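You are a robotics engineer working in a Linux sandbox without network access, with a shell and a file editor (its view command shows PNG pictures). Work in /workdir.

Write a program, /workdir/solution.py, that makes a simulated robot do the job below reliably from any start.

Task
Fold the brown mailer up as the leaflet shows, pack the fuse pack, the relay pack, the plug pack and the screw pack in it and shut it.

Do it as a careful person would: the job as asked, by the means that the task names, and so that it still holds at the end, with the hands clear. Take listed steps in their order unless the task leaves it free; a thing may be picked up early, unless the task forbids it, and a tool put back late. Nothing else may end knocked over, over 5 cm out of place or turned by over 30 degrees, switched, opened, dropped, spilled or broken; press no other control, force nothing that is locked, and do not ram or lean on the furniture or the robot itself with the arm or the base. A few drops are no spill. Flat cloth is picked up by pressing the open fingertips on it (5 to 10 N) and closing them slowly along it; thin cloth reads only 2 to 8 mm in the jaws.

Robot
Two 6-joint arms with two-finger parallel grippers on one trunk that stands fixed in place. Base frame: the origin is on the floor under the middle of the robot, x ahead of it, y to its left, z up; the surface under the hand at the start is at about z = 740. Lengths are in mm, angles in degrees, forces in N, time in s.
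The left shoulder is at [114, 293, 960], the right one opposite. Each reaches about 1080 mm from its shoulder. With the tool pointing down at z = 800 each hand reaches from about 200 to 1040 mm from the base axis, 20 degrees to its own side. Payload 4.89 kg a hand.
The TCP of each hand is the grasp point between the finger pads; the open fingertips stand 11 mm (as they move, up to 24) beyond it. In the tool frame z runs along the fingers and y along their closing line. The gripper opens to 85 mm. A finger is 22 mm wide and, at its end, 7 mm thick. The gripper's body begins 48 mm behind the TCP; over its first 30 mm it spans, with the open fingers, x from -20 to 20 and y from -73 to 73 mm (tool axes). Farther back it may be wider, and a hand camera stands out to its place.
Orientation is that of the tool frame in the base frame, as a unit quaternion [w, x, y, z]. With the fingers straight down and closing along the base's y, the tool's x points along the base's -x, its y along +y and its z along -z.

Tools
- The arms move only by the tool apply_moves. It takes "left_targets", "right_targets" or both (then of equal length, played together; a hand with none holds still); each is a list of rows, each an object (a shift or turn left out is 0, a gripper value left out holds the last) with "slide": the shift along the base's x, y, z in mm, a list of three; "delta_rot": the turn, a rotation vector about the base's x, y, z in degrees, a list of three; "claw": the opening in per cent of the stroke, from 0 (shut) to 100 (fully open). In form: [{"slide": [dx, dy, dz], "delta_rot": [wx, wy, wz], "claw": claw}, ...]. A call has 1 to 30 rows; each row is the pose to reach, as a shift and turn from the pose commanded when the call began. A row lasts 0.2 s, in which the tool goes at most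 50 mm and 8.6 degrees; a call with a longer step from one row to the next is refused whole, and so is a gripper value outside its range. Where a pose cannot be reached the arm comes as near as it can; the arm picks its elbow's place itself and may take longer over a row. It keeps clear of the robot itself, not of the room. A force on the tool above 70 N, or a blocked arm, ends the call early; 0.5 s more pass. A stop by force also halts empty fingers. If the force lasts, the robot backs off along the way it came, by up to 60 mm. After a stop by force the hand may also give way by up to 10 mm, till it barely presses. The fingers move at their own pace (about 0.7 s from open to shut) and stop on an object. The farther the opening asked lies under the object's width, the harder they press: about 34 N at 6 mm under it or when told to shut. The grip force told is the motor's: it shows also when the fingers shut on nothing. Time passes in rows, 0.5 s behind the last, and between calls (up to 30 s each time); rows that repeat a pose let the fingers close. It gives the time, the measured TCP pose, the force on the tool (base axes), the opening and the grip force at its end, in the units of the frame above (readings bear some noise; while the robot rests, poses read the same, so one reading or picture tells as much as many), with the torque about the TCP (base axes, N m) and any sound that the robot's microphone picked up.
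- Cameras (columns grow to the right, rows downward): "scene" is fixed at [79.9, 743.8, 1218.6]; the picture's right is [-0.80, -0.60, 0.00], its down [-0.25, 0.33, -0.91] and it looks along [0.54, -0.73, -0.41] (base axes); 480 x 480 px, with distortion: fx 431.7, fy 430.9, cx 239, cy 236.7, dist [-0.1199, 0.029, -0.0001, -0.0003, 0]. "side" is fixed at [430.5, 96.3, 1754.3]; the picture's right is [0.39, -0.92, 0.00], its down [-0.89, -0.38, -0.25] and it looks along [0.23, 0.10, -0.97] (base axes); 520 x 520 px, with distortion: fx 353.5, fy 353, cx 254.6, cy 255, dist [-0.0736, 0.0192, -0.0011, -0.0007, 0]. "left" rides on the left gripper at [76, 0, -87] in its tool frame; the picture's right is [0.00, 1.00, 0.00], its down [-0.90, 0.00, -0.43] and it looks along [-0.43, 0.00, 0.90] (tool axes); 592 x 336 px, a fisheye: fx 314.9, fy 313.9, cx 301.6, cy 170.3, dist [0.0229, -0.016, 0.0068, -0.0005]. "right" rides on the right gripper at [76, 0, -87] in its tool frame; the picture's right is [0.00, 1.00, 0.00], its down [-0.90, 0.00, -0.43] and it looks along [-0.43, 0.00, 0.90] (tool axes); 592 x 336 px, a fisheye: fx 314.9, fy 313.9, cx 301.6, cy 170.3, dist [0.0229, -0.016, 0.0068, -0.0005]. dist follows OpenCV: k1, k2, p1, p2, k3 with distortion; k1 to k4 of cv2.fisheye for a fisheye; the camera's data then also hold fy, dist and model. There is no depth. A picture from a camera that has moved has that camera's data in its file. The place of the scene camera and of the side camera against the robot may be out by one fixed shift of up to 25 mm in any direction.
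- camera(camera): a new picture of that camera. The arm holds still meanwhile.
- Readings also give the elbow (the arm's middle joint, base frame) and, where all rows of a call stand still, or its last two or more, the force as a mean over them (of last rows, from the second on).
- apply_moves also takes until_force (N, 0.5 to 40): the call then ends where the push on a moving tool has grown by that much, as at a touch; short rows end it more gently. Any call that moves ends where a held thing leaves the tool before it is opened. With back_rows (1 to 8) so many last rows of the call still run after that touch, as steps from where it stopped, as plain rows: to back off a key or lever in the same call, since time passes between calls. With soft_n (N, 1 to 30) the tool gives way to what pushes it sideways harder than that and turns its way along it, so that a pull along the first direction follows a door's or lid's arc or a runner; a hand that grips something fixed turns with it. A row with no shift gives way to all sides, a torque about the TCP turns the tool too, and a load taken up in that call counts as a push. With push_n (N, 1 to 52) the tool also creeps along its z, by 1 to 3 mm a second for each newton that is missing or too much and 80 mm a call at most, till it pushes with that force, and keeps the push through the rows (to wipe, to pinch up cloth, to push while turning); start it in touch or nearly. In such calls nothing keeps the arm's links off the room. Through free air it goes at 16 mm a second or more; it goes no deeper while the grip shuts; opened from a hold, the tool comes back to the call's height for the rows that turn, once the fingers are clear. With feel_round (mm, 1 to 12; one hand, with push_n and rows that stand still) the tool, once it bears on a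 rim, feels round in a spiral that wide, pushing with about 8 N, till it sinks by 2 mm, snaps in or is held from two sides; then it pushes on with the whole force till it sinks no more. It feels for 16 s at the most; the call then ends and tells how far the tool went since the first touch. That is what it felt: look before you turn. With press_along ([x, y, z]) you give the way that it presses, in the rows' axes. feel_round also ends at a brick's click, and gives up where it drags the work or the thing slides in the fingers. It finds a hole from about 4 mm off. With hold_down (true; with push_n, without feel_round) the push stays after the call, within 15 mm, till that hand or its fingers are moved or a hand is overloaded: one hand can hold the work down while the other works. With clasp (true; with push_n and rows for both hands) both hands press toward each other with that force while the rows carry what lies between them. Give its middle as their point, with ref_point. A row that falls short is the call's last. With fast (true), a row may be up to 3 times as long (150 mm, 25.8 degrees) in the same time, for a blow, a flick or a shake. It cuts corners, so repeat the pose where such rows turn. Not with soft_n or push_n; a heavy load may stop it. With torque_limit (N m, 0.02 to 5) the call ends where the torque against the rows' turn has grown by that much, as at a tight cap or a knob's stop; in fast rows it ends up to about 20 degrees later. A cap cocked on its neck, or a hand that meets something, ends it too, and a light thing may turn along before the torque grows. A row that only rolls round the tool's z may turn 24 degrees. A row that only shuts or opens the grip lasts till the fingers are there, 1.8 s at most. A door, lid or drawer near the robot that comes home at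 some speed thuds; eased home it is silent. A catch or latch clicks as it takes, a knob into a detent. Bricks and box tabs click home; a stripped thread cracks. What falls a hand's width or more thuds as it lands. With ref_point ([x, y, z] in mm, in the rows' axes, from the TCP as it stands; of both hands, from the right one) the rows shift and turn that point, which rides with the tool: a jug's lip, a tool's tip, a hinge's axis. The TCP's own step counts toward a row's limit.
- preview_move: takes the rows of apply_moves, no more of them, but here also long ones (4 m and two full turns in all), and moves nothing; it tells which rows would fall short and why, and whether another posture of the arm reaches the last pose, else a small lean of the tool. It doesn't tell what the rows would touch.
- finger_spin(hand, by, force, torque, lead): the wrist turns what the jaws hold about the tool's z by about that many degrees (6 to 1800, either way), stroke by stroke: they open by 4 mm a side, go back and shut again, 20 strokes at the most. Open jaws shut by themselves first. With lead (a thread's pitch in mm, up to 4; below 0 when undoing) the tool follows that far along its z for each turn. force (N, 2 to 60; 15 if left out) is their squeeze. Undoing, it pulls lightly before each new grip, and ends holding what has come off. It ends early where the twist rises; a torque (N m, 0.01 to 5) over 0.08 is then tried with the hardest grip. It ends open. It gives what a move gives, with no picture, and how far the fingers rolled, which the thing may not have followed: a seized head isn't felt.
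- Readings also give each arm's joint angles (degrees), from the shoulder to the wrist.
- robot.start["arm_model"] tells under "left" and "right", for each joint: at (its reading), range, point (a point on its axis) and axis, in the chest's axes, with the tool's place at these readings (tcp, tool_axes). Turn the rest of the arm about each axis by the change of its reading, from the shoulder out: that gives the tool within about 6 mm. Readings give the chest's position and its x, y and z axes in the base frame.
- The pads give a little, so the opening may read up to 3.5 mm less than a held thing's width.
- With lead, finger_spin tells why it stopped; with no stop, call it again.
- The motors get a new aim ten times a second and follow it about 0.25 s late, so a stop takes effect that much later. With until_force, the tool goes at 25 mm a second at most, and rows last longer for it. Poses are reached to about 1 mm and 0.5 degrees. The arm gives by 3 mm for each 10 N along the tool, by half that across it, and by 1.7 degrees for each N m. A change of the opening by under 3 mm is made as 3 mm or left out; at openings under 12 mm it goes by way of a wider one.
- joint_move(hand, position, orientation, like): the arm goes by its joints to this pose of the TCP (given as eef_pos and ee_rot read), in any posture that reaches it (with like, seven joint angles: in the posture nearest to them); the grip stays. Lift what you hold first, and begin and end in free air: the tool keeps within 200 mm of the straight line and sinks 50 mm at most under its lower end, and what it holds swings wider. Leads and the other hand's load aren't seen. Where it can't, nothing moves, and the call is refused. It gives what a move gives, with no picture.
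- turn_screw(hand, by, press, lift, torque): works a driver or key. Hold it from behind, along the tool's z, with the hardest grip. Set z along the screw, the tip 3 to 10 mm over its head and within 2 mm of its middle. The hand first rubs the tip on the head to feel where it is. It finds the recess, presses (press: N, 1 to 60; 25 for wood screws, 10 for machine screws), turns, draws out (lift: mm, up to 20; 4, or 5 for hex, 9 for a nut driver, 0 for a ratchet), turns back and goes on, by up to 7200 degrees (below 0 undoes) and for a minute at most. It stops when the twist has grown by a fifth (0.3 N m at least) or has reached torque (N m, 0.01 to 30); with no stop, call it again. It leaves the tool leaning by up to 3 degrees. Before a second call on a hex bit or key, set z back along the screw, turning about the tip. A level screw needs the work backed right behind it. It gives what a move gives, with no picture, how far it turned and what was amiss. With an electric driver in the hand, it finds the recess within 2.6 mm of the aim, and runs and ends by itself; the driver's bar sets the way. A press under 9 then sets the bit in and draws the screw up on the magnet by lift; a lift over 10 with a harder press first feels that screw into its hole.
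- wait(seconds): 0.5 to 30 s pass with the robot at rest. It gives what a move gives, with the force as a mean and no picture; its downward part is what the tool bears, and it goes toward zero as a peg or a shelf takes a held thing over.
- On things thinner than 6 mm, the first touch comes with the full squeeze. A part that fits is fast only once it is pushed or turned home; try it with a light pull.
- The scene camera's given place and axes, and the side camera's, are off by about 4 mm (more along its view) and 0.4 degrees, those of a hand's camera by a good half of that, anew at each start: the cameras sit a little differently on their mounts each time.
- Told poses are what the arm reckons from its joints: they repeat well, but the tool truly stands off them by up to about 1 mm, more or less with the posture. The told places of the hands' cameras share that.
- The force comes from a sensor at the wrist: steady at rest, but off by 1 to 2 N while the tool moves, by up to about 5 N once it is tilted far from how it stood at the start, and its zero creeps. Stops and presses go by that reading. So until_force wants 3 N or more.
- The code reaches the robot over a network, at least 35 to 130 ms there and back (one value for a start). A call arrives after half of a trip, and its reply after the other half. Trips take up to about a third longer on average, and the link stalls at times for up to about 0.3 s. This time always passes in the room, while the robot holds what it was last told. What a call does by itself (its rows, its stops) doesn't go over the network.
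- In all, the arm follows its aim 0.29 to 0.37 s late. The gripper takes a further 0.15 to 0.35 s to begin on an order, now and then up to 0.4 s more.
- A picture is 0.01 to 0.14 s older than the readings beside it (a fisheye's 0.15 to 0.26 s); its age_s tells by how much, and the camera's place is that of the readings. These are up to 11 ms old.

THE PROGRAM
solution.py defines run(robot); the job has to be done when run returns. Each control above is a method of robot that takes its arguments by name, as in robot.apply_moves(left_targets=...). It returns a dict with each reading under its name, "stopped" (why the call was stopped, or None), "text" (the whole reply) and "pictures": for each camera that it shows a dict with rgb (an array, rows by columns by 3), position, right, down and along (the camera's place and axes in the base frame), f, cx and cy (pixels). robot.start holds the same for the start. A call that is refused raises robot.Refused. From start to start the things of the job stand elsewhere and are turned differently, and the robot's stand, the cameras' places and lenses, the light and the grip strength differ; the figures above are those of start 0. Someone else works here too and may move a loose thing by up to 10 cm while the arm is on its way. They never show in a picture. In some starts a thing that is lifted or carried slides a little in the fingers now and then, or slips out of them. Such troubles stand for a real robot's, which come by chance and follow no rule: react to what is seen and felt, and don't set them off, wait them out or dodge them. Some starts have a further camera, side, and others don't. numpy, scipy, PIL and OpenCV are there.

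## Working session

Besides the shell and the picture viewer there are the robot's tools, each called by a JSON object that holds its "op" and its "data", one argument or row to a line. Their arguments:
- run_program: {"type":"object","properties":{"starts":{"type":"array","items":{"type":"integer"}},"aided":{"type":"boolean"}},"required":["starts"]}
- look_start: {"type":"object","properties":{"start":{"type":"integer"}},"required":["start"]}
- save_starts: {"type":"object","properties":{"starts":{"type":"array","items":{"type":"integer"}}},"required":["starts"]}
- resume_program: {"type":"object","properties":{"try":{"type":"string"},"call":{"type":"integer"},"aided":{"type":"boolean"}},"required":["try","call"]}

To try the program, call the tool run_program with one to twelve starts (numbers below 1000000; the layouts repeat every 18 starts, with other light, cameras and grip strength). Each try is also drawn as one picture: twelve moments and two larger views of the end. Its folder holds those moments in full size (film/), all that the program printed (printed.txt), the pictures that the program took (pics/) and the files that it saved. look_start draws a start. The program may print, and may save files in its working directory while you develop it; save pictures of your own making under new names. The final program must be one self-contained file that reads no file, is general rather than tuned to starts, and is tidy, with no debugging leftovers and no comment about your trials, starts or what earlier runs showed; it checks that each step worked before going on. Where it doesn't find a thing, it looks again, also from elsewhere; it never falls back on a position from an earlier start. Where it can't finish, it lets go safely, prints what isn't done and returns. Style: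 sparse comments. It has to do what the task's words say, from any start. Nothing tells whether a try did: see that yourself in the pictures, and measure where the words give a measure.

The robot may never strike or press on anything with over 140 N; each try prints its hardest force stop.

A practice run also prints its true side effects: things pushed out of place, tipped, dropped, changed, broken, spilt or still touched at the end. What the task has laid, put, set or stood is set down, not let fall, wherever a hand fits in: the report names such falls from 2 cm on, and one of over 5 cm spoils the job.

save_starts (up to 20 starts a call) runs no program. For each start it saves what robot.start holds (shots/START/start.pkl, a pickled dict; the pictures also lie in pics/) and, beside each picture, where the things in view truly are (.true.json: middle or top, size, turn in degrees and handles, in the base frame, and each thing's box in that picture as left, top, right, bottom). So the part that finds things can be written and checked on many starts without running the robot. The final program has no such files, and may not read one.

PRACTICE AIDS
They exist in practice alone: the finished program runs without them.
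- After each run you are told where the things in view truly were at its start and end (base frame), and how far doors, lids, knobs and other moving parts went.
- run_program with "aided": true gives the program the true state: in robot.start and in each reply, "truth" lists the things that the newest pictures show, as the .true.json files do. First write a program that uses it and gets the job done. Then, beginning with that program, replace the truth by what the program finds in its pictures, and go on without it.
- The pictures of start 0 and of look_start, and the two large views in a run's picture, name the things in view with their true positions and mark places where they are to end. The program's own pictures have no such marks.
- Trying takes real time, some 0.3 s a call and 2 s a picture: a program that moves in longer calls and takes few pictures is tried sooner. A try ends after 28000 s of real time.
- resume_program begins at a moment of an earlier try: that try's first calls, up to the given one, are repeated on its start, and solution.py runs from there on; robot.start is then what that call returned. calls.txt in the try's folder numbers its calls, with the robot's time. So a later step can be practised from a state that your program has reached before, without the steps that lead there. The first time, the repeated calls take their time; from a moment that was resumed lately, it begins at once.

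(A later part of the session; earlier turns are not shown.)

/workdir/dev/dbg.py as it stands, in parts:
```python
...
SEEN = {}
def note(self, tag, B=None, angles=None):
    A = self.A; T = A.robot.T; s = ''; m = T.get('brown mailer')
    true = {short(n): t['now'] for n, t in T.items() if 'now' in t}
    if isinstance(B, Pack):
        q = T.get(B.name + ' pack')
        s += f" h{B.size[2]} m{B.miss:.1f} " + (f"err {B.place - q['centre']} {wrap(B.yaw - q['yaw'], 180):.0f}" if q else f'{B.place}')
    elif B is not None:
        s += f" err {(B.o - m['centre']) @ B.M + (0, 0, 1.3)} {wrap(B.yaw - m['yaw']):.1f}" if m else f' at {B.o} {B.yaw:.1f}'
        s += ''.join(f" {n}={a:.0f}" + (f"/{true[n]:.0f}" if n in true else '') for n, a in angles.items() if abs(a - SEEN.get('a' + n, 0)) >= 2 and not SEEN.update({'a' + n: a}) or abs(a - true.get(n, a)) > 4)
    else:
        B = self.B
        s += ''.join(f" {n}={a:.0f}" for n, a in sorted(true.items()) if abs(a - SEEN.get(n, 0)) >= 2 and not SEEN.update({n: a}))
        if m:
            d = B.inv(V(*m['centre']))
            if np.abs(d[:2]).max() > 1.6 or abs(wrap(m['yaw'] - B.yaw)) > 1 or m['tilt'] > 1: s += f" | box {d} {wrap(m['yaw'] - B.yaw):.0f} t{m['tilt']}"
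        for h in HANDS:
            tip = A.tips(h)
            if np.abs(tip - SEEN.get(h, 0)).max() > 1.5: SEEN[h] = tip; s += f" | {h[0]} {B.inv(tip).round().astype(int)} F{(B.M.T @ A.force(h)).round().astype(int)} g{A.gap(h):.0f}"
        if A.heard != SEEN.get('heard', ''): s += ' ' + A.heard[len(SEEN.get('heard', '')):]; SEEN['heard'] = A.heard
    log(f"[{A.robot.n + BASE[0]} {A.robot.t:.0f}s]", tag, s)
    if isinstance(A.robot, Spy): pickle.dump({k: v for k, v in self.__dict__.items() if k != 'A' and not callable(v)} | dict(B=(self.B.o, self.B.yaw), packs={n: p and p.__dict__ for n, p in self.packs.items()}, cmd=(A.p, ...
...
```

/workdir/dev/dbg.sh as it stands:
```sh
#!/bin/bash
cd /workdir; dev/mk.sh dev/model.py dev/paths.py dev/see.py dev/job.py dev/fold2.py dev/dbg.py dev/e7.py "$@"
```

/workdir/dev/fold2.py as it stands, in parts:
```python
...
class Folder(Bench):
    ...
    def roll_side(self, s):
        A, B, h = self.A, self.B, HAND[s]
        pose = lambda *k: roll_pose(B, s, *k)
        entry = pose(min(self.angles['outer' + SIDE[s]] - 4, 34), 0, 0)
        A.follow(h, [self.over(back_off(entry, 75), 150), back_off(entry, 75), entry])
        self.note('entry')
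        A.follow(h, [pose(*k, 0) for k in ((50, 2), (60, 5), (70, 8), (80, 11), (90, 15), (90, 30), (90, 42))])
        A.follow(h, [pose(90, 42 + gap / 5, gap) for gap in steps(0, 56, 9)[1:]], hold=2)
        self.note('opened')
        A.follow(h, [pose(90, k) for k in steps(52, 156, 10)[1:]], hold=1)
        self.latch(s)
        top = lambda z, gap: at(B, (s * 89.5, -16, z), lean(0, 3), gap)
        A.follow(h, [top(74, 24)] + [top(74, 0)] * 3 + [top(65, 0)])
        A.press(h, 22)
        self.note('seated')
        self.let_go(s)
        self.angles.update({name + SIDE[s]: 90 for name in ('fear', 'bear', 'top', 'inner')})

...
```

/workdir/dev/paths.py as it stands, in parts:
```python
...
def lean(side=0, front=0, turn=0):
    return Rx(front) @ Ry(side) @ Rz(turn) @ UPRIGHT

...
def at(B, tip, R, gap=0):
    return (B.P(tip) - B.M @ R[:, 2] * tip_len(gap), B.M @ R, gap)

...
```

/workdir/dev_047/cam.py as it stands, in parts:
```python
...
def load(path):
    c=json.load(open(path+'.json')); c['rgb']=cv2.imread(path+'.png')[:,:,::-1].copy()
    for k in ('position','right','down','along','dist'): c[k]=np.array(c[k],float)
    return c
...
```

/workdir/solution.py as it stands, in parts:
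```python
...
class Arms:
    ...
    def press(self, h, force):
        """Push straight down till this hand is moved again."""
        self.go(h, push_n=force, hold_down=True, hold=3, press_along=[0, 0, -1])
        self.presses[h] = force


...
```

```bash
cd /workdir; python3 - <<'EOF'
p='dev/fold2.py'; s=open(p).read()
a="top = lambda z, gap: at(B, (s * 89.5, -16, z), lean(0, 3), gap)"
assert a in s
s=s.replace(a,"top = lambda z, gap: at(B, (s * 89.5, -16, z), lean(-8 * s, 3), gap)")
s=s.replace("A.press(h, 22)\n        self.note('seated')","A.press(h, 26)\n        self.note('seated')")
open(p,'w').write(s)
p='dev/dbg.py'; s=open(p).read()
s=s.replace("        if A.heard != SEEN.get('heard', '')","        if not A.heard: SEEN['heard'] = ''\n        if A.heard != SEEN.get('heard', '')")
open(p,'w').write(s)
EOF
timeout 500 dev/off.sh dev/paths.py dev/see.py dev/job.py dev/fold2.py dev/mock.py dev/o3.py 2>&1 | grep -i "seated\|latch\|roll_side"; dev/dbg.sh; python3 -m py_compile solution.py
```

```text
238s roll_side entry: l.back:innerL=7
252s latch bent 0.1: gg 14 
292s roll_side entry: r.back:innerR=7
```

{"op": "run_program", "data": {
  "starts": [73,82,83,84,87,88],
  "aided": true
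}}

```text
start 73: the program ran to its end; ended at 771 s after 403 calls; force stops 0; side effects: none; picture: runs/065_start73/film.png
truly, at the start (base frame, mm): brown mailer middle [616.0, 5.0, 741.0], turned -178.0 degrees; fuse pack middle [524.0, 243.0, 748.0], turned -22.0 degrees; brown mailer inside top [616.0, 1.0, 743.0], turned -178.0 degrees; relay pack middle [605.0, 209.0, 748.0], turned -85.0 degrees; plug pack middle [595.0, -318.0, 748.0], turned 100.0 degrees; screw pack middle [591.0, -455.0, 748.0], turned -178.0 degrees; brown mailer front wall middle [614.0, 88.0, 741.0], turned to 0.0 degrees (shut 90.0, open 0.0); brown mailer tuck flap middle [623.0, -239.0, 741.0], turned to -0.0 degrees (shut 90.0, open 0.0); brown mailer left front ear middle [727.0, 90.0, 741.0], turned to -0.0 degrees (shut 90.0, open 0.0); brown mailer right front ear middle [500.0, 84.0, 741.0], turned to -0.0 degrees (shut 90.0, open 0.0); brown mailer left lid wing middle [724.0, -158.0, 741.0], turned to 0.0 degrees (shut 90.0, open 0.0); brown mailer lid middle [621.0, -160.0, 741.0], turned to -0.0 degrees (shut 90.0, open 0.0); brown mailer left outer wall middle [739.0, 9.0, 741.0], turned to -0.0 degrees (shut 90.0, open 0.0); brown mailer left wall top middle [772.0, 10.0, 741.0], turned to 0.0 degrees (shut 90.0, open 0.0); brown mailer right outer wall middle [493.0, 1.0, 741.0], turned to -0.0 degrees (shut 90.0, open 0.0); brown mailer left inner wall middle [804.0, 11.0, 741.0], turned to 0.0 degrees (shut 90.0, open 0.0)
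truly, at the end (base frame, mm): brown mailer middle [590.0, 5.0, 741.0], turned -87.0 degrees; fuse pack middle [590.0, 34.0, 751.0], turned 2.0 degrees; brown mailer inside top [594.0, 5.0, 743.0], turned -87.0 degrees; relay pack middle [589.0, 34.0, 768.0], turned 3.0 degrees; plug pack middle [592.0, -23.0, 751.0], turned -178.0 degrees; screw pack middle [591.0, -24.0, 768.0], turned -177.0 degrees; brown mailer left wall top middle [586.0, 95.0, 800.0], turned to 93.8 degrees (shut 90.0, open 0.0); brown mailer right wall top middle [594.0, -85.0, 800.0], turned to 93.2 degrees (shut 90.0, open 0.0); brown mailer left outer wall middle [585.0, 99.0, 771.0], turned to 89.5 degrees (shut 90.0, open 0.0); brown mailer left front ear middle [555.0, 94.0, 770.0], turned to 89.5 degrees (shut 90.0, open 0.0); brown mailer left lid wing middle [586.0, 87.0, 778.0], turned to 91.1 degrees (shut 90.0, open 0.0); brown mailer left inner wall middle [586.0, 91.0, 771.0], turned to 85.5 degrees (shut 90.0, open 0.0); brown mailer left back ear middle [615.0, 97.0, 769.0], turned to 89.5 degrees (shut 90.0, open 0.0); brown mailer right outer wall middle [594.0, -88.0, 771.0], turned to 89.5 degrees (shut 90.0, open 0.0); brown mailer right front ear middle [563.0, -86.0, 770.0], turned to 89.5 degrees (shut 90.0, open 0.0); brown mailer right lid wing middle [594.0, -77.0, 778.0], turned to 90.2 degrees (shut 90.0, open 0.0)
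truly, parts that move: brown mailer front wall turns from 90 (shut) to 0 (open) degrees: 0 at the start, 0 to 159 on the way, 89.2 at the end; brown mailer tuck flap turns from 90 (shut) to 0 (open) degrees: -0 at the start, -0 to 123.9 on the way, 89.4 at the end; brown mailer left front ear turns from 90 (shut) to 0 (open) degrees: -0 at the start, -71.8 to 142.2 on the way, 89.5 at the end; brown mailer right front ear turns from 90 (shut) to 0 (open) degrees: -0 at the start, -71.8 to 141.3 on the way, 89.5 at the end; brown mailer left lid wing turns from 90 (shut) to 0 (open) degrees: 0 at the start, 0 to 154.5 on the way, 91.1 at the end; brown mailer lid turns from 90 (shut) to 0 (open) degrees: -0 at the start, -2.8 to 90.2 on the way, 90.2 at the end; brown mailer left outer wall turns from 90 (shut) to 0 (open) degrees: -0 at the start, -0 to 90.4 on the way, 89.5 at the end; brown mailer left wall top turns from 90 (shut) to 0 (open) degrees: 0 at the start, -0.8 to 99.1 on the way, 93.8 at the end

start 82: the program ran to its end; ended at 856 s after 445 calls; force stops 0; side effects: none; picture: runs/065_start82/film.png
truly, at the start (base frame, mm): brown mailer middle [602.0, 111.0, 741.0], turned -55.0 degrees; fuse pack middle [535.0, 393.0, 748.0], turned 96.0 degrees; brown mailer inside top [606.0, 113.0, 743.0], turned -55.0 degrees; relay pack middle [716.0, 461.0, 748.0], turned -135.0 degrees; plug pack middle [553.0, -189.0, 748.0], turned -100.0 degrees; screw pack middle [690.0, -242.0, 748.0], turned -61.0 degrees; brown mailer left inner wall middle [494.0, 265.0, 741.0], turned to 0.0 degrees (shut 90.0, open 0.0); brown mailer left wall top middle [513.0, 239.0, 741.0], turned to 0.0 degrees (shut 90.0, open 0.0); brown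 mailer left back ear middle [604.0, 251.0, 741.0], turned to 0.0 degrees (shut 90.0, open 0.0); brown mailer left outer wall middle [532.0, 212.0, 741.0], turned to -0.0 degrees (shut 90.0, open 0.0); brown mailer left lid wing middle [679.0, 291.0, 741.0], turned to 0.0 degrees (shut 90.0, open 0.0); brown mailer left front ear middle [470.0, 157.0, 741.0], turned to -0.0 degrees (shut 90.0, open 0.0); brown mailer right front ear middle [600.0, -29.0, 741.0], turned to -0.0 degrees (shut 90.0, open 0.0); brown mailer back wall middle [671.0, 159.0, 741.0], turned to -0.0 degrees (shut 90.0, open 0.0); brown mailer lid middle [738.0, 206.0, 741.0], turned to -0.0 degrees (shut 90.0, open 0.0); brown mailer right inner wall middle [710.0, -43.0, 741.0], turned to 0.0 degrees (shut 90.0, open 0.0)
truly, at the end (base frame, mm): brown mailer middle [569.0, -17.0, 741.0], turned -87.0 degrees; fuse pack middle [568.0, 12.0, 751.0], turned -177.0 degrees; brown mailer inside top [573.0, -16.0, 743.0], turned -87.0 degrees; relay pack middle [568.0, 12.0, 768.0], turned -176.0 degrees; plug pack middle [571.0, -45.0, 751.0], turned -177.0 degrees; screw pack middle [572.0, -44.0, 768.0], turned 3.0 degrees; brown mailer right wall top middle [574.0, -107.0, 800.0], turned to 93.7 degrees (shut 90.0, open 0.0); brown mailer right outer wall middle [575.0, -110.0, 771.0], turned to 89.5 degrees (shut 90.0, open 0.0); brown mailer right front ear middle [544.0, -108.0, 770.0], turned to 89.5 degrees (shut 90.0, open 0.0); brown mailer right lid wing middle [574.0, -99.0, 778.0], turned to 89.7 degrees (shut 90.0, open 0.0); brown mailer right inner wall middle [574.0, -103.0, 771.0], turned to 85.6 degrees (shut 90.0, open 0.0); brown mailer right back ear middle [604.0, -105.0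, 769.0], turned to 89.5 degrees (shut 90.0, open 0.0); brown mailer left wall top middle [564.0, 73.0, 800.0], turned to 92.9 degrees (shut 90.0, open 0.0); brown mailer left outer wall middle [564.0, 77.0, 771.0], turned to 89.5 degrees (shut 90.0, open 0.0); brown mailer left back ear middle [594.0, 75.0, 769.0], turned to 89.5 degrees (shut 90.0, open 0.0); brown mailer left lid wing middle [565.0, 65.0, 778.0], turned to 90.0 degrees (shut 90.0, open 0.0)
truly, parts that move: brown mailer left inner wall turns from 90 (shut) to 0 (open) degrees: 0 at the start, 0 to 105.4 on the way, 86.3 at the end; brown mailer left wall top turns from 90 (shut) to 0 (open) degrees: 0 at the start, -0.8 to 98.5 on the way, 92.9 at the end; brown mailer left back ear turns from 90 (shut) to 0 (open) degrees: 0 at the start, -76.2 to 145.5 on the way, 89.5 at the end; brown mailer left outer wall turns from 90 (shut) to 0 (open) degrees: -0 at the start, -0 to 90.5 on the way, 89.5 at the end; brown mailer left lid wing turns from 90 (shut) to 0 (open) degrees: 0 at the start, 0 to 152.7 on the way, 90 at the end; brown mailer left front ear turns from 90 (shut) to 0 (open) degrees: -0 at the start, -72.6 to 143 on the way, 89.5 at the end; brown mailer right front ear turns from 90 (shut) to 0 (open) degrees: -0 at the start, -72.6 to 141.7 on the way, 89.5 at the end; brown mailer back wall turns from 90 (shut) to 0 (open) degrees: -0 at the start, -0 to 161.8 on the way, 91.1 at the end

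start 83: the program ran to its end; ended at 785 s after 410 calls; force stops 0; side effects: none; picture: runs/065_start83/film.png
truly, at the start (base frame, mm): brown mailer middle [496.0, -71.0, 741.0], turned -98.0 degrees; fuse pack middle [501.0, 215.0, 748.0], turned 23.0 degrees; brown mailer inside top [500.0, -72.0, 743.0], turned -98.0 degrees; relay pack middle [730.0, 155.0, 748.0], turned -130.0 degrees; plug pack middle [553.0, -350.0, 748.0], turned 0.0 degrees; screw pack middle [736.0, -233.0, 748.0], turned -122.0 degrees; brown mailer left inner wall middle [523.0, 115.0, 741.0], turned to 0.0 degrees (shut 90.0, open 0.0); brown mailer left wall top middle [518.0, 83.0, 741.0], turned to 0.0 degrees (shut 90.0, open 0.0); brown mailer left back ear middle [594.0, 30.0, 741.0], turned to 0.0 degrees (shut 90.0, open 0.0); brown mailer left outer wall middle [514.0, 51.0, 741.0], turned to -0.0 degrees (shut 90.0, open 0.0); brown mailer right inner wall middle [469.0, -257.0, 741.0], turned to 0.0 degrees (shut 90.0, open 0.0); brown mailer right back ear middle [561.0, -195.0, 741.0], turned to 0.0 degrees (shut 90.0, open 0.0); brown mailer right wall top middle [474.0, -225.0, 741.0], turned to 0.0 degrees (shut 90.0, open 0.0); brown mailer right outer wall middle [479.0, -193.0, 741.0], turned to -0.0 degrees (shut 90.0, open 0.0); brown mailer left lid wing middle [675.0, 8.0, 741.0], turned to 0.0 degrees (shut 90.0, open 0.0); brown mailer right lid wing middle [646.0, -197.0, 741.0], turned to 0.0 degrees (shut 90.0, open 0.0)
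truly, at the end (base frame, mm): brown mailer middle [609.0, -5.0, 741.0], turned -87.0 degrees; fuse pack middle [607.0, 24.0, 751.0], turned 3.0 degrees; brown mailer inside top [613.0, -5.0, 743.0], turned -87.0 degrees; relay pack middle [608.0, 24.0, 768.0], turned -176.0 degrees; plug pack middle [612.0, -32.0, 751.0], turned 3.0 degrees; screw pack middle [612.0, -32.0, 768.0], turned -177.0 degrees; brown mailer right wall top middle [614.0, -95.0, 800.0], turned to 93.5 degrees (shut 90.0, open 0.0); brown mailer left wall top middle [603.0, 85.0, 800.0], turned to 93.2 degrees (shut 90.0, open 0.0); brown mailer right front ear middle [584.0, -97.0, 770.0], turned to 89.5 degrees (shut 90.0, open 0.0); brown mailer right outer wall middle [614.0, -98.0, 771.0], turned to 89.5 degrees (shut 90.0, open 0.0); brown mailer right lid wing middle [614.0, -87.0, 778.0], turned to 89.3 degrees (shut 90.0, open 0.0); brown mailer right inner wall middle [614.0, -91.0, 771.0], turned to 85.8 degrees (shut 90.0, open 0.0); brown mailer left outer wall middle [603.0, 88.0, 771.0], turned to 89.5 degrees (shut 90.0, open 0.0); brown mailer left front ear middle [573.0, 83.0, 770.0], turned to 89.5 degrees (shut 90.0, open 0.0); brown mailer left lid wing middle [604.0, 77.0, 778.0], turned to 91.0 degrees (shut 90.0, open 0.0); brown mailer right back ear middle [644.0, -93.0, 769.0], turned to 89.5 degrees (shut 90.0, open 0.0)
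truly, parts that move: brown mailer left inner wall turns from 90 (shut) to 0 (open) degrees: 0 at the start, 0 to 109.9 on the way, 86 at the end; brown mailer left wall top turns from 90 (shut) to 0 (open) degrees: 0 at the start, -0.8 to 98.8 on the way, 93.2 at the end; brown mailer left back ear turns from 90 (shut) to 0 (open) degrees: 0 at the start, -76.3 to 146.7 on the way, 89.5 at the end; brown mailer left outer wall turns from 90 (shut) to 0 (open) degrees: -0 at the start, -0.1 to 90.5 on the way, 89.5 at the end; brown mailer right inner wall turns from 90 (shut) to 0 (open) degrees: 0 at the start, 0 to 109.6 on the way, 85.8 at the end; brown mailer right back ear turns from 90 (shut) to 0 (open) degrees: 0 at the start, -76.3 to 142.8 on the way, 89.5 at the end; brown mailer right wall top turns from 90 (shut) to 0 (open) degrees: 0 at the start, 0 to 99.3 on the way, 93.5 at the end; brown mailer right outer wall turns from 90 (shut) to 0 (open) degrees: -0 at the start, -0 to 90.4 on the way, 89.5 at the end

start 84: the program ran to its end; ended at 865 s after 459 calls; force stops 4, the hardest at 96 N; side effects: none; picture: runs/065_start84/film.png
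truly, at the start (base frame, mm): brown mailer middle [821.0, -45.0, 741.0], turned 108.0 degrees; fuse pack middle [706.0, 236.0, 748.0], turned -27.0 degrees; brown mailer inside top [818.0, -46.0, 743.0], turned 108.0 degrees; relay pack middle [685.0, 317.0, 748.0], turned -168.0 degrees; plug pack middle [874.0, -356.0, 748.0], turned 54.0 degrees; screw pack middle [683.0, -304.0, 748.0], turned -148.0 degrees; brown mailer left lid wing middle [696.0, -195.0, 741.0], turned to 0.0 degrees (shut 90.0, open 0.0); brown mailer tuck flap middle [590.0, -120.0, 741.0], turned to -0.0 degrees (shut 90.0, open 0.0); brown mailer right inner wall middle [763.0, 134.0, 741.0], turned to 0.0 degrees (shut 90.0, open 0.0); brown mailer lid middle [664.0, -96.0, 741.0], turned to -0.0 degrees (shut 90.0, open 0.0); brown mailer right wall top middle [773.0, 104.0, 741.0], turned to 0.0 degrees (shut 90.0, open 0.0); brown mailer left back ear middle [779.0, -178.0, 741.0], turned to 0.0 degrees (shut 90.0, open 0.0); brown mailer right outer wall middle [783.0, 72.0, 741.0], turned to -0.0 degrees (shut 90.0, open 0.0); brown mailer right back ear middle [708.0, 38.0, 741.0], turned to 0.0 degrees (shut 90.0, open 0.0); brown mailer back wall middle [742.0, -71.0, 741.0], turned to -0.0 degrees (shut 90.0, open 0.0); brown mailer right front ear middle [864.0, 89.0, 741.0], turned to -0.0 degrees (shut 90.0, open 0.0)
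truly, at the end (base frame, mm): brown mailer middle [622.0, 3.0, 741.0], turned -87.0 degrees; fuse pack middle [622.0, 31.0, 751.0], turned 3.0 degrees; brown mailer inside top [626.0, 4.0, 743.0], turned -87.0 degrees; relay pack middle [621.0, 33.0, 768.0], turned -177.0 degrees; plug pack middle [623.0, -25.0, 751.0], turned 3.0 degrees; screw pack middle [624.0, -25.0, 768.0], turned -178.0 degrees; brown mailer left wall top middle [618.0, 94.0, 800.0], turned to 93.6 degrees (shut 90.0, open 0.0); brown mailer right wall top middle [626.0, -87.0, 800.0], turned to 93.4 degrees (shut 90.0, open 0.0); brown mailer left outer wall middle [617.0, 97.0, 771.0], turned to 89.5 degrees (shut 90.0, open 0.0); brown mailer left front ear middle [587.0, 92.0, 770.0], turned to 89.5 degrees (shut 90.0, open 0.0); brown mailer right front ear middle [595.0, -88.0, 770.0], turned to 89.5 degrees (shut 90.0, open 0.0); brown mailer left lid wing middle [618.0, 86.0, 778.0], turned to 89.6 degrees (shut 90.0, open 0.0); brown mailer left inner wall middle [618.0, 90.0, 771.0], turned to 85.7 degrees (shut 90.0, open 0.0); brown mailer right outer wall middle [626.0, -90.0, 771.0], turned to 89.5 degrees (shut 90.0, open 0.0); brown mailer left back ear middle [647.0, 95.0, 769.0], turned to 89.5 degrees (shut 90.0, open 0.0); brown mailer right lid wing middle [626.0, -79.0, 778.0], turned to 89.5 degrees (shut 90.0, open 0.0)
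truly, parts that move: brown mailer left lid wing turns from 90 (shut) to 0 (open) degrees: 0 at the start, 0 to 152.2 on the way, 89.6 at the end; brown mailer tuck flap turns from 90 (shut) to 0 (open) degrees: -0 at the start, -0.1 to 119.5 on the way, 89.7 at the end; brown mailer right inner wall turns from 90 (shut) to 0 (open) degrees: 0 at the start, 0 to 110.8 on the way, 85.9 at the end; brown mailer lid turns from 90 (shut) to 0 (open) degrees: -0 at the start, -2.7 to 89.9 on the way, 89.9 at the end; brown mailer right wall top turns from 90 (shut) to 0 (open) degrees: 0 at the start, 0 to 99.2 on the way, 93.4 at the end; brown mailer left back ear turns from 90 (shut) to 0 (open) degrees: 0 at the start, -75.9 to 145.4 on the way, 89.5 at the end; brown mailer right outer wall turns from 90 (shut) to 0 (open) degrees: -0 at the start, -0 to 90.4 on the way, 89.5 at the end; brown mailer right back ear turns from 90 (shut) to 0 (open) degrees: 0 at the start, -75.9 to 144.5 on the way, 89.5 at the end

start 87: the program ran to its end; ended at 755 s after 399 calls; force stops 0; side effects: none; picture: runs/065_start87/film.png
truly, at the start (base frame, mm): brown mailer middle [582.0, -37.0, 741.0], turned -95.0 degrees; fuse pack middle [725.0, 245.0, 748.0], turned -85.0 degrees; brown mailer inside top [586.0, -38.0, 743.0], turned -95.0 degrees; relay pack middle [742.0, 168.0, 748.0], turned -168.0 degrees; plug pack middle [636.0, -408.0, 748.0], turned -126.0 degrees; screw pack middle [736.0, -233.0, 748.0], turned -72.0 degrees; brown mailer left inner wall middle [598.0, 150.0, 741.0], turned to 0.0 degrees (shut 90.0, open 0.0); brown mailer left wall top middle [595.0, 118.0, 741.0], turned to 0.0 degrees (shut 90.0, open 0.0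); brown mailer left outer wall middle [592.0, 85.0, 741.0], turned to -0.0 degrees (shut 90.0, open 0.0); brown mailer right inner wall middle [567.0, -225.0, 741.0], turned to 0.0 degrees (shut 90.0, open 0.0); brown mailer left front ear middle [510.0, 82.0, 741.0], turned to -0.0 degrees (shut 90.0, open 0.0); brown mailer left back ear middle [673.0, 69.0, 741.0], turned to 0.0 degrees (shut 90.0, open 0.0); brown mailer right wall top middle [570.0, -193.0, 741.0], turned to 0.0 degrees (shut 90.0, open 0.0); brown mailer right back ear middle [655.0, -157.0, 741.0], turned to 0.0 degrees (shut 90.0, open 0.0); brown mailer right lid wing middle [739.0, -154.0, 741.0], turned to 0.0 degrees (shut 90.0, open 0.0); brown mailer right outer wall middle [572.0, -160.0, 741.0], turned to -0.0 degrees (shut 90.0, open 0.0)
truly, at the end (base frame, mm): brown mailer middle [621.0, -10.0, 741.0], turned -85.0 degrees; fuse pack middle [619.0, 19.0, 751.0], turned 5.0 degrees; brown mailer inside top [625.0, -9.0, 743.0], turned -85.0 degrees; relay pack middle [619.0, 19.0, 768.0], turned -175.0 degrees; plug pack middle [623.0, -38.0, 751.0], turned -175.0 degrees; screw pack middle [624.0, -37.0, 768.0], turned 5.0 degrees; brown mailer right wall top middle [629.0, -99.0, 800.0], turned to 93.7 degrees (shut 90.0, open 0.0); brown mailer left wall top middle [613.0, 80.0, 800.0], turned to 93.0 degrees (shut 90.0, open 0.0); brown mailer right front ear middle [598.0, -102.0, 770.0], turned to 89.5 degrees (shut 90.0, open 0.0); brown mailer right outer wall middle [629.0, -103.0, 771.0], turned to 89.5 degrees (shut 90.0, open 0.0); brown mailer right lid wing middle [628.0, -91.0, 778.0], turned to 89.4 degrees (shut 90.0, open 0.0); brown mailer right inner wall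 middle [628.0, -96.0, 771.0], turned to 85.6 degrees (shut 90.0, open 0.0); brown mailer left outer wall middle [612.0, 84.0, 771.0], turned to 89.5 degrees (shut 90.0, open 0.0); brown mailer left front ear middle [582.0, 77.0, 770.0], turned to 89.5 degrees (shut 90.0, open 0.0); brown mailer right back ear middle [658.0, -97.0, 769.0], turned to 89.5 degrees (shut 90.0, open 0.0); brown mailer left lid wing middle [614.0, 72.0, 778.0], turned to 90.1 degrees (shut 90.0, open 0.0)
truly, parts that move: brown mailer left inner wall turns from 90 (shut) to 0 (open) degrees: 0 at the start, 0 to 110.5 on the way, 86.3 at the end; brown mailer left wall top turns from 90 (shut) to 0 (open) degrees: 0 at the start, -0.8 to 98.9 on the way, 93 at the end; brown mailer left outer wall turns from 90 (shut) to 0 (open) degrees: -0 at the start, -0 to 90.5 on the way, 89.5 at the end; brown mailer right inner wall turns from 90 (shut) to 0 (open) degrees: 0 at the start, 0 to 107.1 on the way, 85.6 at the end; brown mailer left front ear turns from 90 (shut) to 0 (open) degrees: -0 at the start, -73.6 to 142 on the way, 89.5 at the end; brown mailer left back ear turns from 90 (shut) to 0 (open) degrees: 0 at the start, -75.4 to 145.7 on the way, 89.5 at the end; brown mailer right wall top turns from 90 (shut) to 0 (open) degrees: 0 at the start, 0 to 99.2 on the way, 93.7 at the end; brown mailer right back ear turns from 90 (shut) to 0 (open) degrees: 0 at the start, -75.4 to 146.4 on the way, 89.5 at the end

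start 88: the program ran to its end; ended at 787 s after 400 calls; force stops 0; side effects: none; picture: runs/065_start88/film.png
truly, at the start (base frame, mm): brown mailer middle [812.0, -57.0, 741.0], turned 74.0 degrees; fuse pack middle [550.0, 203.0, 748.0], turned 59.0 degrees; brown mailer inside top [808.0, -55.0, 743.0], turned 74.0 degrees; relay pack middle [824.0, 231.0, 748.0], turned 13.0 degrees; plug pack middle [594.0, -241.0, 748.0], turned 154.0 degrees; screw pack middle [628.0, -437.0, 748.0], turned -165.0 degrees; brown mailer left inner wall middle [760.0, -237.0, 741.0], turned to 0.0 degrees (shut 90.0, open 0.0); brown mailer left wall top middle [769.0, -206.0, 741.0], turned to 0.0 degrees (shut 90.0, open 0.0); brown mailer tuck flap middle [578.0, 11.0, 741.0], turned to -0.0 degrees (shut 90.0, open 0.0); brown mailer left outer wall middle [778.0, -175.0, 741.0], turned to -0.0 degrees (shut 90.0, open 0.0); brown mailer right lid wing middle [681.0, 89.0, 741.0], turned to 0.0 degrees (shut 90.0, open 0.0); brown mailer left back ear middle [701.0, -143.0, 741.0], turned to 0.0 degrees (shut 90.0, open 0.0); brown mailer lid middle [653.0, -10.0, 741.0], turned to -0.0 degrees (shut 90.0, open 0.0); brown mailer left front ear middle [859.0, -189.0, 741.0], turned to -0.0 degrees (shut 90.0, open 0.0); brown mailer left lid wing middle [624.0, -110.0, 741.0], turned to 0.0 degrees (shut 90.0, open 0.0); brown mailer right back ear middle [765.0, 75.0, 741.0], turned to 0.0 degrees (shut 90.0, open 0.0)
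truly, at the end (base frame, mm): brown mailer middle [622.0, -13.0, 741.0], turned -88.0 degrees; fuse pack middle [621.0, 15.0, 751.0], turned 2.0 degrees; brown mailer inside top [626.0, -13.0, 743.0], turned -88.0 degrees; relay pack middle [621.0, 15.0, 768.0], turned 3.0 degrees; plug pack middle [623.0, -40.0, 751.0], turned -178.0 degrees; screw pack middle [623.0, -40.0, 768.0], turned -177.0 degrees; brown mailer right wall top middle [625.0, -103.0, 800.0], turned to 93.7 degrees (shut 90.0, open 0.0); brown mailer right front ear middle [595.0, -105.0, 770.0], turned to 89.5 degrees (shut 90.0, open 0.0); brown mailer right outer wall middle [626.0, -107.0, 771.0], turned to 89.6 degrees (shut 90.0, open 0.0); brown mailer left wall top middle [618.0, 77.0, 800.0], turned to 92.7 degrees (shut 90.0, open 0.0); brown mailer right lid wing middle [625.0, -96.0, 778.0], turned to 88.8 degrees (shut 90.0, open 0.0); brown mailer right inner wall middle [625.0, -100.0, 771.0], turned to 85.7 degrees (shut 90.0, open 0.0); brown mailer right back ear middle [655.0, -102.0, 769.0], turned to 89.5 degrees (shut 90.0, open 0.0); brown mailer left outer wall middle [618.0, 80.0, 771.0], turned to 89.5 degrees (shut 90.0, open 0.0); brown mailer left front ear middle [587.0, 75.0, 770.0], turned to 89.5 degrees (shut 90.0, open 0.0); brown mailer left lid wing middle [619.0, 69.0, 778.0], turned to 90.1 degrees (shut 90.0, open 0.0)
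truly, parts that move: brown mailer left inner wall turns from 90 (shut) to 0 (open) degrees: 0 at the start, 0 to 110.8 on the way, 86.6 at the end; brown mailer left wall top turns from 90 (shut) to 0 (open) degrees: 0 at the start, -0.8 to 99.2 on the way, 92.7 at the end; brown mailer tuck flap turns from 90 (shut) to 0 (open) degrees: -0 at the start, -0 to 123.1 on the way, 89.4 at the end; brown mailer left outer wall turns from 90 (shut) to 0 (open) degrees: -0 at the start, -0.1 to 90.4 on the way, 89.5 at the end; brown mailer right lid wing turns from 90 (shut) to 0 (open) degrees: 0 at the start, 0 to 150.7 on the way, 88.8 at the end; brown mailer left back ear turns from 90 (shut) to 0 (open) degrees: 0 at the start, -76.3 to 143.9 on the way, 89.5 at the end; brown mailer lid turns from 90 (shut) to 0 (open) degrees: -0 at the start, -2.2 to 90.2 on the way, 90.2 at the end; brown mailer left front ear turns from 90 (shut) to 0 (open) degrees: -0 at the start, -72.3 to 142.6 on the way, 89.5 at the end
```

```bash
cd /workdir; dev/S 065 | cut -c1-200; dev/T 065; grep -B6 -A4 "STOP" runs/065_start84/log.txt | cut -c1-200
```

```text
== 065_start73 [403 770s] DON limits 384 876  
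 10 [188 396s] RETRY latch 
    shares 0.9 0.95 lid ['90', '90', '90']
== 065_start82 [445 856s] DON limits 432 856  
  1 [22 33s] screw at 34  | r [ 340 -130   41] F[ 0 -1  0] g52
 10 [195 413s] RETRY latch 
 18 [332 635s] SLIP  | box [-2.   0.9  1.1] -0 t0 | r [277  19  35] F[1 0 0] g26
 18 [338 643s] stowed  | box [-1.7  1.   1.1] -0 t0 | r [135   0 165] F[-1  1  0] g30
    shares 0.84 0.95 lid ['90', '90', '90']
== 065_start83 [410 785s] DON limits 380 892  
 13 [229 465s] RETRY latch 
    shares 0.87 0.96 lid ['90', '90', '90']
== 065_start84 [459 865s] DON limits 536 1012  
  1    STOP 81 stopped in row 9 (right hand): the force on the tool passed its limit at 91 N (the readings are from after the
  1    STOP 82 stopped in row 5 (right hand): the force on the tool passed its limit at 96 N (the readings are from after the
  1 [82 126s] RETRY blocked  | box [ 11.3 -14.1   1.3] 4 t0 | l [-129   95   -1] F[0 1 2] g0 | r [141 142  -5] F[6 3 3] g5
  1 [87 132s] RETRY ['back']  | r [124   6 165] F[0 0 0] g30
  1    STOP 97 stopped in row 10 (right hand): the force on the tool passed its limit at 82 N (the readings are from after th
  1    STOP 98 stopped in row 5 (right hand): the force on the tool passed its limit at 85 N (the readings are from after the
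  1 [98 151s] RETRY blocked  | box [3.8 3.2 0.3] 0 t0 | l [-133  117   -1] F[0 1 3] g0 | r [140 148  -5] F[3 1 3] g5
  1 [103 157s] RETRY ['back']  | r [131   6 161] F[0 0 0] g30
    shares 0.89 0.96 lid ['90', '90', '90']
== 065_start87 [399 755s] DON limits 476 900  
    shares 0.9 0.96 lid ['90', '90', '90']
== 065_start88 [400 787s] DON limits 480 936  
 18 [329 626s] stowed  | r [133   0 165] F[-1  0  0] g30
    shares 0.76 0.94 lid ['90', '90', '90']

   t73 L | B16.6 i100 t73 u-89 z26 g14 d3 d6 d9(F23) d11(F15) d12 | B26.9 i100 t81 u-91 z22 g10 CLICK2 d3 => i86 t94
   t73 R | B20.7 i110 t70 u90 z26 g9 d3 d6 CLICK2 => i86 t94
   t82 L | B13.5 i90 t79 u-87 z25 g16 d3 d6(F21) d9(F22) d11 d12(F22) | B17.7 i104 t76 u-91 z24 g10 d3 d6 d9 CLICK2 => i86 t94
   t82 R | B21.9 i89 t80 u87 z25 g17 d3 d6 d9 d11(F31) d12(F14) CLICK2 => i86 t94
   t83 L | B19.1 i110 t70 u-91 z23 g9 d3 d6 d9(F26) CLICK2 => i86 t94
   t83 R | B15.8 i89 t80 u87 z26 g17 d3 d6 d9(F27) d11 d12(F28) | B9.3 i108 t72 u91 z25 g9 d3 d6(F13) CLICK2 => i86 t94 STOP70 STOP70 STOP70 STOP70
   t84 L | B29.6 i100 t81 u-90 z23 g10 CLICK2 d3 => i86 t94
   t84 R | B29.7 i111 t69 u91 z26 g9 d3 d6 d9 d11(F34) CLICK2 => i86 t94
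   t87 L | B24.7 i110 t70 u-90 z25 g9 d3 d6 d9 CLICK2 => i86 t94
   t87 R | B24.8 i107 t73 u91 z25 g9 d3 d6 d9 CLICK2 => i86 t94
   t88 L | B24.2 i111 t69 u-90 z26 g9 d3 d6 d9 CLICK2 => i87 t94
   t88 R | B29.1 i104 t76 u91 z24 g9 d3 d6 d9 d11 CLICK2 => i86 t94
[59 81s] fit search=False share 0.97 spread 0.5  err [ 1.  -0.8 -0. ] 0.0
[62 86s] caging [-2.1 -2. ]  | l [139 126  -1] F[0 1 0] g0 | r [-140  125    0] F[1 1 1] g0
[65 100s] slid  | box [-12.   -4.    0.3] -3 t0 | l [124 122  -1] F[ 2 -1  4] g0 | r [-122  123    0] F[2 3 7] g0
[72 109s] fit search=False share 1.00 spread 0.4  err [ 0.1 -1.4 -0. ] -0.2
[76 114s] fit search=False share 0.95 spread 0.3  err [-0.4 -1.3 -0. ] -0.1
[79 118s] caging [-2.3 -3.5]  | l [-139  125   -1] F[0 1 1] g0 | r [142 126  -2] F[7 0 0] g0
   STOP 81 stopped in row 9 (right hand): the force on the tool passed its limit at 91 N (the readings are from after the
   STOP 82 stopped in row 5 (right hand): the force on the tool passed its limit at 96 N (the readings are from after the
[82 126s] RETRY blocked  | box [ 11.3 -14.1   1.3] 4 t0 | l [-129   95   -1] F[0 1 2] g0 | r [141 142  -5] F[6 3 3] g5
[87 132s] fit search=False share 1.00 spread 0.6  err [ 0.7 -0.5 -0. ] -0.2
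[87 132s] RETRY ['back']  | r [124   6 165] F[0 0 0] g30
[92 139s] fit search=False share 0.92 spread 0.3  err [ 0.3 -0.2 -0. ] -0.1
[95 144s] caging [-1.7 -2.6]  | l [-138  126   -1] F[1 0 1] g0 | r [139 125  -1] F[0 0 1] g0
   STOP 97 stopped in row 10 (right hand): the force on the tool passed its limit at 82 N (the readings are from after th
   STOP 98 stopped in row 5 (right hand): the force on the tool passed its limit at 85 N (the readings are from after the
[98 151s] RETRY blocked  | box [3.8 3.2 0.3] 0 t0 | l [-133  117   -1] F[0 1 3] g0 | r [140 148  -5] F[3 1 3] g5
[103 157s] fit search=False share 1.00 spread 0.6  err [ 0.3 -0.8  1. ] 0.4
[103 157s] RETRY ['back']  | r [131   6 161] F[0 0 0] g30
[108 164s] fit search=False share 0.92 spread 0.3  err [-0.3 -0.5  1. ] 0.4
--
[176 303s] fit search=False share 0.99 spread 0.8  err [-0.6  0.3 -0. ] -0.3 back=91/162 bearL=-40/-42 bearR=-42/-42
[176 303s] --- step 3  | r [136   0 165] F[0 0 0] g30
[179 310s] --- step 4  back=90 | l [-76  26   6] F[ 2 -8 35] g0
[183 318s] edge -0.8 2.2 3.6  | r [ -44 -126   -2] F[ 0 -3  0] g40
[184 320s] scooped  front=7 | r [ -43 -124    1] F[ 0 -5 -2] g40
[185 325s] up  front=92 | box [0.6 1.7 0.3] 0 t0 | l [-76  28   6] F[ 3 -5 40] g0 | r [-34 -63  49] F[-2 -3  0] g0
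   STOP 186 stopped in row 4 (right hand): the held thing left the tool; the commanded pose is now the measured one
[188 339s] overbent  fearL=-74 fearR=-74 front=160 | box [-0.4  2.8  0.3] 0 t0 | r [-34 -17  17] F[ 0 -1 11] g0
[190 345s] front done  fearL=-42 fearR=-42 front=86 | box [-0.4  2.8  0.3] 0 t0 | r [ 20 -33  87] F[-1  0 -1] g0
[193 349s] fit search=False share 0.96 spread 1.0  err [0.1 0.2 1. ] 0.3 front=86/86 fearL=-40/-42 fearR=-41/-42
[193 349s] --- step 5  | r [135  -4 165] F[ 0  0 -1] g30
```

```bash
cd /workdir; sed -n 1,48p runs/065_start84/log.txt | cut -c1-190; python3 - <<'EOF'
import pickle, numpy as np
np.set_printoptions(precision=2, suppress=True)
for c in (59,62,65,72,76,79,82,92,95,98,108):
    try: st=pickle.load(open(f'/workdir/runs/065_start84/st{c:03d}.pkl','rb'))
    except Exception as e: print(c,e); continue
    p,R=st['cmd']; print(c, st['B'], p['left'], p['right'], R['right'][:,2], R['right'][:,0])
EOF
```

```text
[0 0s] --- step 0  | box [ 45. 171.   1.] -162 t0 | l [-318    9  318] F[0 0 0] g85 | r [ 317 -114  293] F[0 0 0] g85
[12 12s] fit search=True share 0.99 spread 0.3  err [ 0.6 -1.5  0.3] 0.1
[12 12s] limits 536 1012  | l [266  47 303] F[0 0 0] g85 | r [-103  167  303] F[0 0 0] g85
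   touch 14 stopped in row 10 (right hand): the force on the tool changed by as much as was asked; the commanded pose now 
[14 20s] table 740.7  | r [ 0 30  3] F[1 0 1] g0
[16 25s] --- step 1  | r [-191  338  215] F[1 0 0] g0
[19 29s] relay at 120  h17 m0.6 err [-0.2  0.2  1.2] 0
[22 31s] relay at 34  h17 m0.5 err [-0.9  0.4  1.2] -0
[25 36s] grasped  | l [386  19   4] F[-1  0  0] g36
[29 43s] parked  | l [417   8 100] F[-1  0  0] g52
[32 46s] screw at 120  h17 m0.6 err [0.  0.9 1.2] -0
[35 48s] screw at 34  h17 m0.5 err [-0.1  1.2  1.2] -0
[38 53s] grasped  | r [-203  212    4] F[ 1 -1  0] g34
[42 60s] parked  | r [-223  238   99] F[ 1  0 -1] g50
[45 62s] fuse at 120  h17 m0.6 err [-1.2  0.7  1.2] 0
[48 65s] fuse at 34  h17 m0.6 err [-1.1  0.5  1.2] 0
[51 70s] grasped  | l [302  24   4] F[0 1 0] g40
[55 77s] parked  | l [ 379 -106  101] F[ 0  1 -1] g56
[59 81s] fit search=False share 0.97 spread 0.5  err [ 1.  -0.8 -0. ] 0.0
[62 86s] caging [-2.1 -2. ]  | l [139 126  -1] F[0 1 0] g0 | r [-140  125    0] F[1 1 1] g0
[65 100s] slid  | box [-12.   -4.    0.3] -3 t0 | l [124 122  -1] F[ 2 -1  4] g0 | r [-122  123    0] F[2 3 7] g0
[72 109s] fit search=False share 1.00 spread 0.4  err [ 0.1 -1.4 -0. ] -0.2
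[76 114s] fit search=False share 0.95 spread 0.3  err [-0.4 -1.3 -0. ] -0.1
[79 118s] caging [-2.3 -3.5]  | l [-139  125   -1] F[0 1 1] g0 | r [142 126  -2] F[7 0 0] g0
   STOP 81 stopped in row 9 (right hand): the force on the tool passed its limit at 91 N (the readings are from after the
   STOP 82 stopped in row 5 (right hand): the force on the tool passed its limit at 96 N (the readings are from after the
[82 126s] RETRY blocked  | box [ 11.3 -14.1   1.3] 4 t0 | l [-129   95   -1] F[0 1 2] g0 | r [141 142  -5] F[6 3 3] g5
[87 132s] fit search=False share 1.00 spread 0.6  err [ 0.7 -0.5 -0. ] -0.2
[87 132s] RETRY ['back']  | r [124   6 165] F[0 0 0] g30
[92 139s] fit search=False share 0.92 spread 0.3  err [ 0.3 -0.2 -0. ] -0.1
[95 144s] caging [-1.7 -2.6]  | l [-138  126   -1] F[1 0 1] g0 | r [139 125  -1] F[0 0 1] g0
   STOP 97 stopped in row 10 (right hand): the force on the tool passed its limit at 82 N (the readings are from after th
   STOP 98 stopped in row 5 (right hand): the force on the tool passed its limit at 85 N (the readings are from after the
[98 151s] RETRY blocked  | box [3.8 3.2 0.3] 0 t0 | l [-133  117   -1] F[0 1 3] g0 | r [140 148  -5] F[3 1 3] g5
[103 157s] fit search=False share 1.00 spread 0.6  err [ 0.3 -0.8  1. ] 0.4
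[103 157s] RETRY ['back']  | r [131   6 161] F[0 0 0] g30
[108 164s] fit search=False share 0.92 spread 0.3  err [-0.3 -0.5  1. ] 0.4
[111 168s] caging [-2.  -1.3]  | l [-138  126   -1] F[0 0 0] g0 | r [139 134  -6] F[1 0 4] g0
[114 182s] slid  | box [-18.2 -16.1   1.3] -11 t0 | l [-122  122   -1] F[4 1 5] g0 | r [125 122   2] F[ 4 -2 12] g0
[121 192s] fit search=False share 1.00 spread 0.3  err [-0.2 -0.3 -0. ] 0.3
[125 196s] fit search=False share 0.96 spread 0.3  err [-0.5 -0.3 -0. ] 0.3
[128 201s] caging [-2.9 -2. ]  | l [-139  125   -1] F[0 0 0] g0 | r [139 125  -1] F[0 0 1] g0
[130 206s] slid  | box [-10.6  -4.5   1.3] -3 t0 | l [-122  122   -1] F[4 0 5] g0 | r [125 122   0] F[ 3 -2  6] g0
[137 214s] fit search=False share 1.00 spread 0.3  err [-0.9 -0.6 -0. ] -0.2
[149 226s] fit search=False share 0.99 spread 0.2  err [-0.9 -0.4 -0. ] -0.2
[154 235s] edge -0.8 2.2 3.4  | l [ 0 94  6] F[-1 -7 24] g0 | r [  -1 -126    0] F[ 0 -3  0] g40
[155 238s] scooped  back=4 | box [0.9 0.4 4.3] 0 t4 | r [  -1 -124    6] F[ 1 -5 -1] g41
[157 248s] up  back=108 front=7 | box [ 0.6 72.4 52.3] 0 t109 | r [  2  95 150] F[-2 -2  1] g40
59 (array([822.22, -43.96, 740.67]), np.float64(108.05968888045143)) [658.09  52.93 834.9 ] [ 746.75 -218.98  834.9 ] [ 0.  0. -1.] [-0.95 -0.31  0.  ]
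62 (array([821.48, -43.83, 740.67]), np.float64(108.03548981944263)) [659.   49.4 763.8] [ 745.7 -215.3  764.4] [ 0. -0. -1.] [-0.95 -0.31 -0.  ]
65 (array([660.  , 117.  , 740.67]), np.float64(180.0)) [537.   -5.  762.8] [783.   -5.  762.9] [ 0.  0. -1.] [-0. -1.  0.]
72 (array([660.  , 117.  , 740.67]), np.float64(180.0)) [641.77 165.   999.73] [ 641.77 -175.    999.73] [ 0.  0. -1.] [-1. -0.  0.]
76 (array([671.93, 122.37, 740.67]), np.float64(176.81449890753169)) [807.7  -11.39 834.9 ] [522.15   4.51 834.9 ] [ 0.  0. -1.] [0.06 1.   0.  ]
79 (array([672.48, 122.28, 740.67]), np.float64(176.90321482359414)) [804.1 -10.2 763.9] [524.    4.4 762.8] [-0.01  0.   -1.  ] [0.05 1.   0.  ]
82 (array([672.48, 122.28, 740.67]), np.float64(176.90321482359414)) [796.2  20.3 763.9] [525.5 -12.2 759.6] [-0.07  0.03 -1.  ] [-0.22  0.98  0.04]
92 (array([661.26, 137.51, 740.67]), np.float64(180.8280347152465)) [806.07  13.59 834.9 ] [520.1    9.45 834.9 ] [ 0.  0. -1.] [-0.01  1.    0.  ]
95 (array([661.73, 137.21, 740.67]), np.float64(180.8912368863413)) [801.6  13.7 763.9] [524.5   9.9 763.4] [-0.  0. -1.] [-0.02  1.    0.  ]
98 (array([661.73, 137.21, 740.67]), np.float64(180.8912368863413)) [796.6  22.1 763.7] [525.7 -14.1 760. ] [-0.09  0.04 -1.  ] [-0.22  0.97  0.06]
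108 (array([657.64, 134.82, 740.67]), np.float64(181.42994306214734)) [803.74  12.43 834.9 ] [517.83   5.29 834.9 ] [ 0.  0. -1.] [-0.02  1.    0.  ]
```

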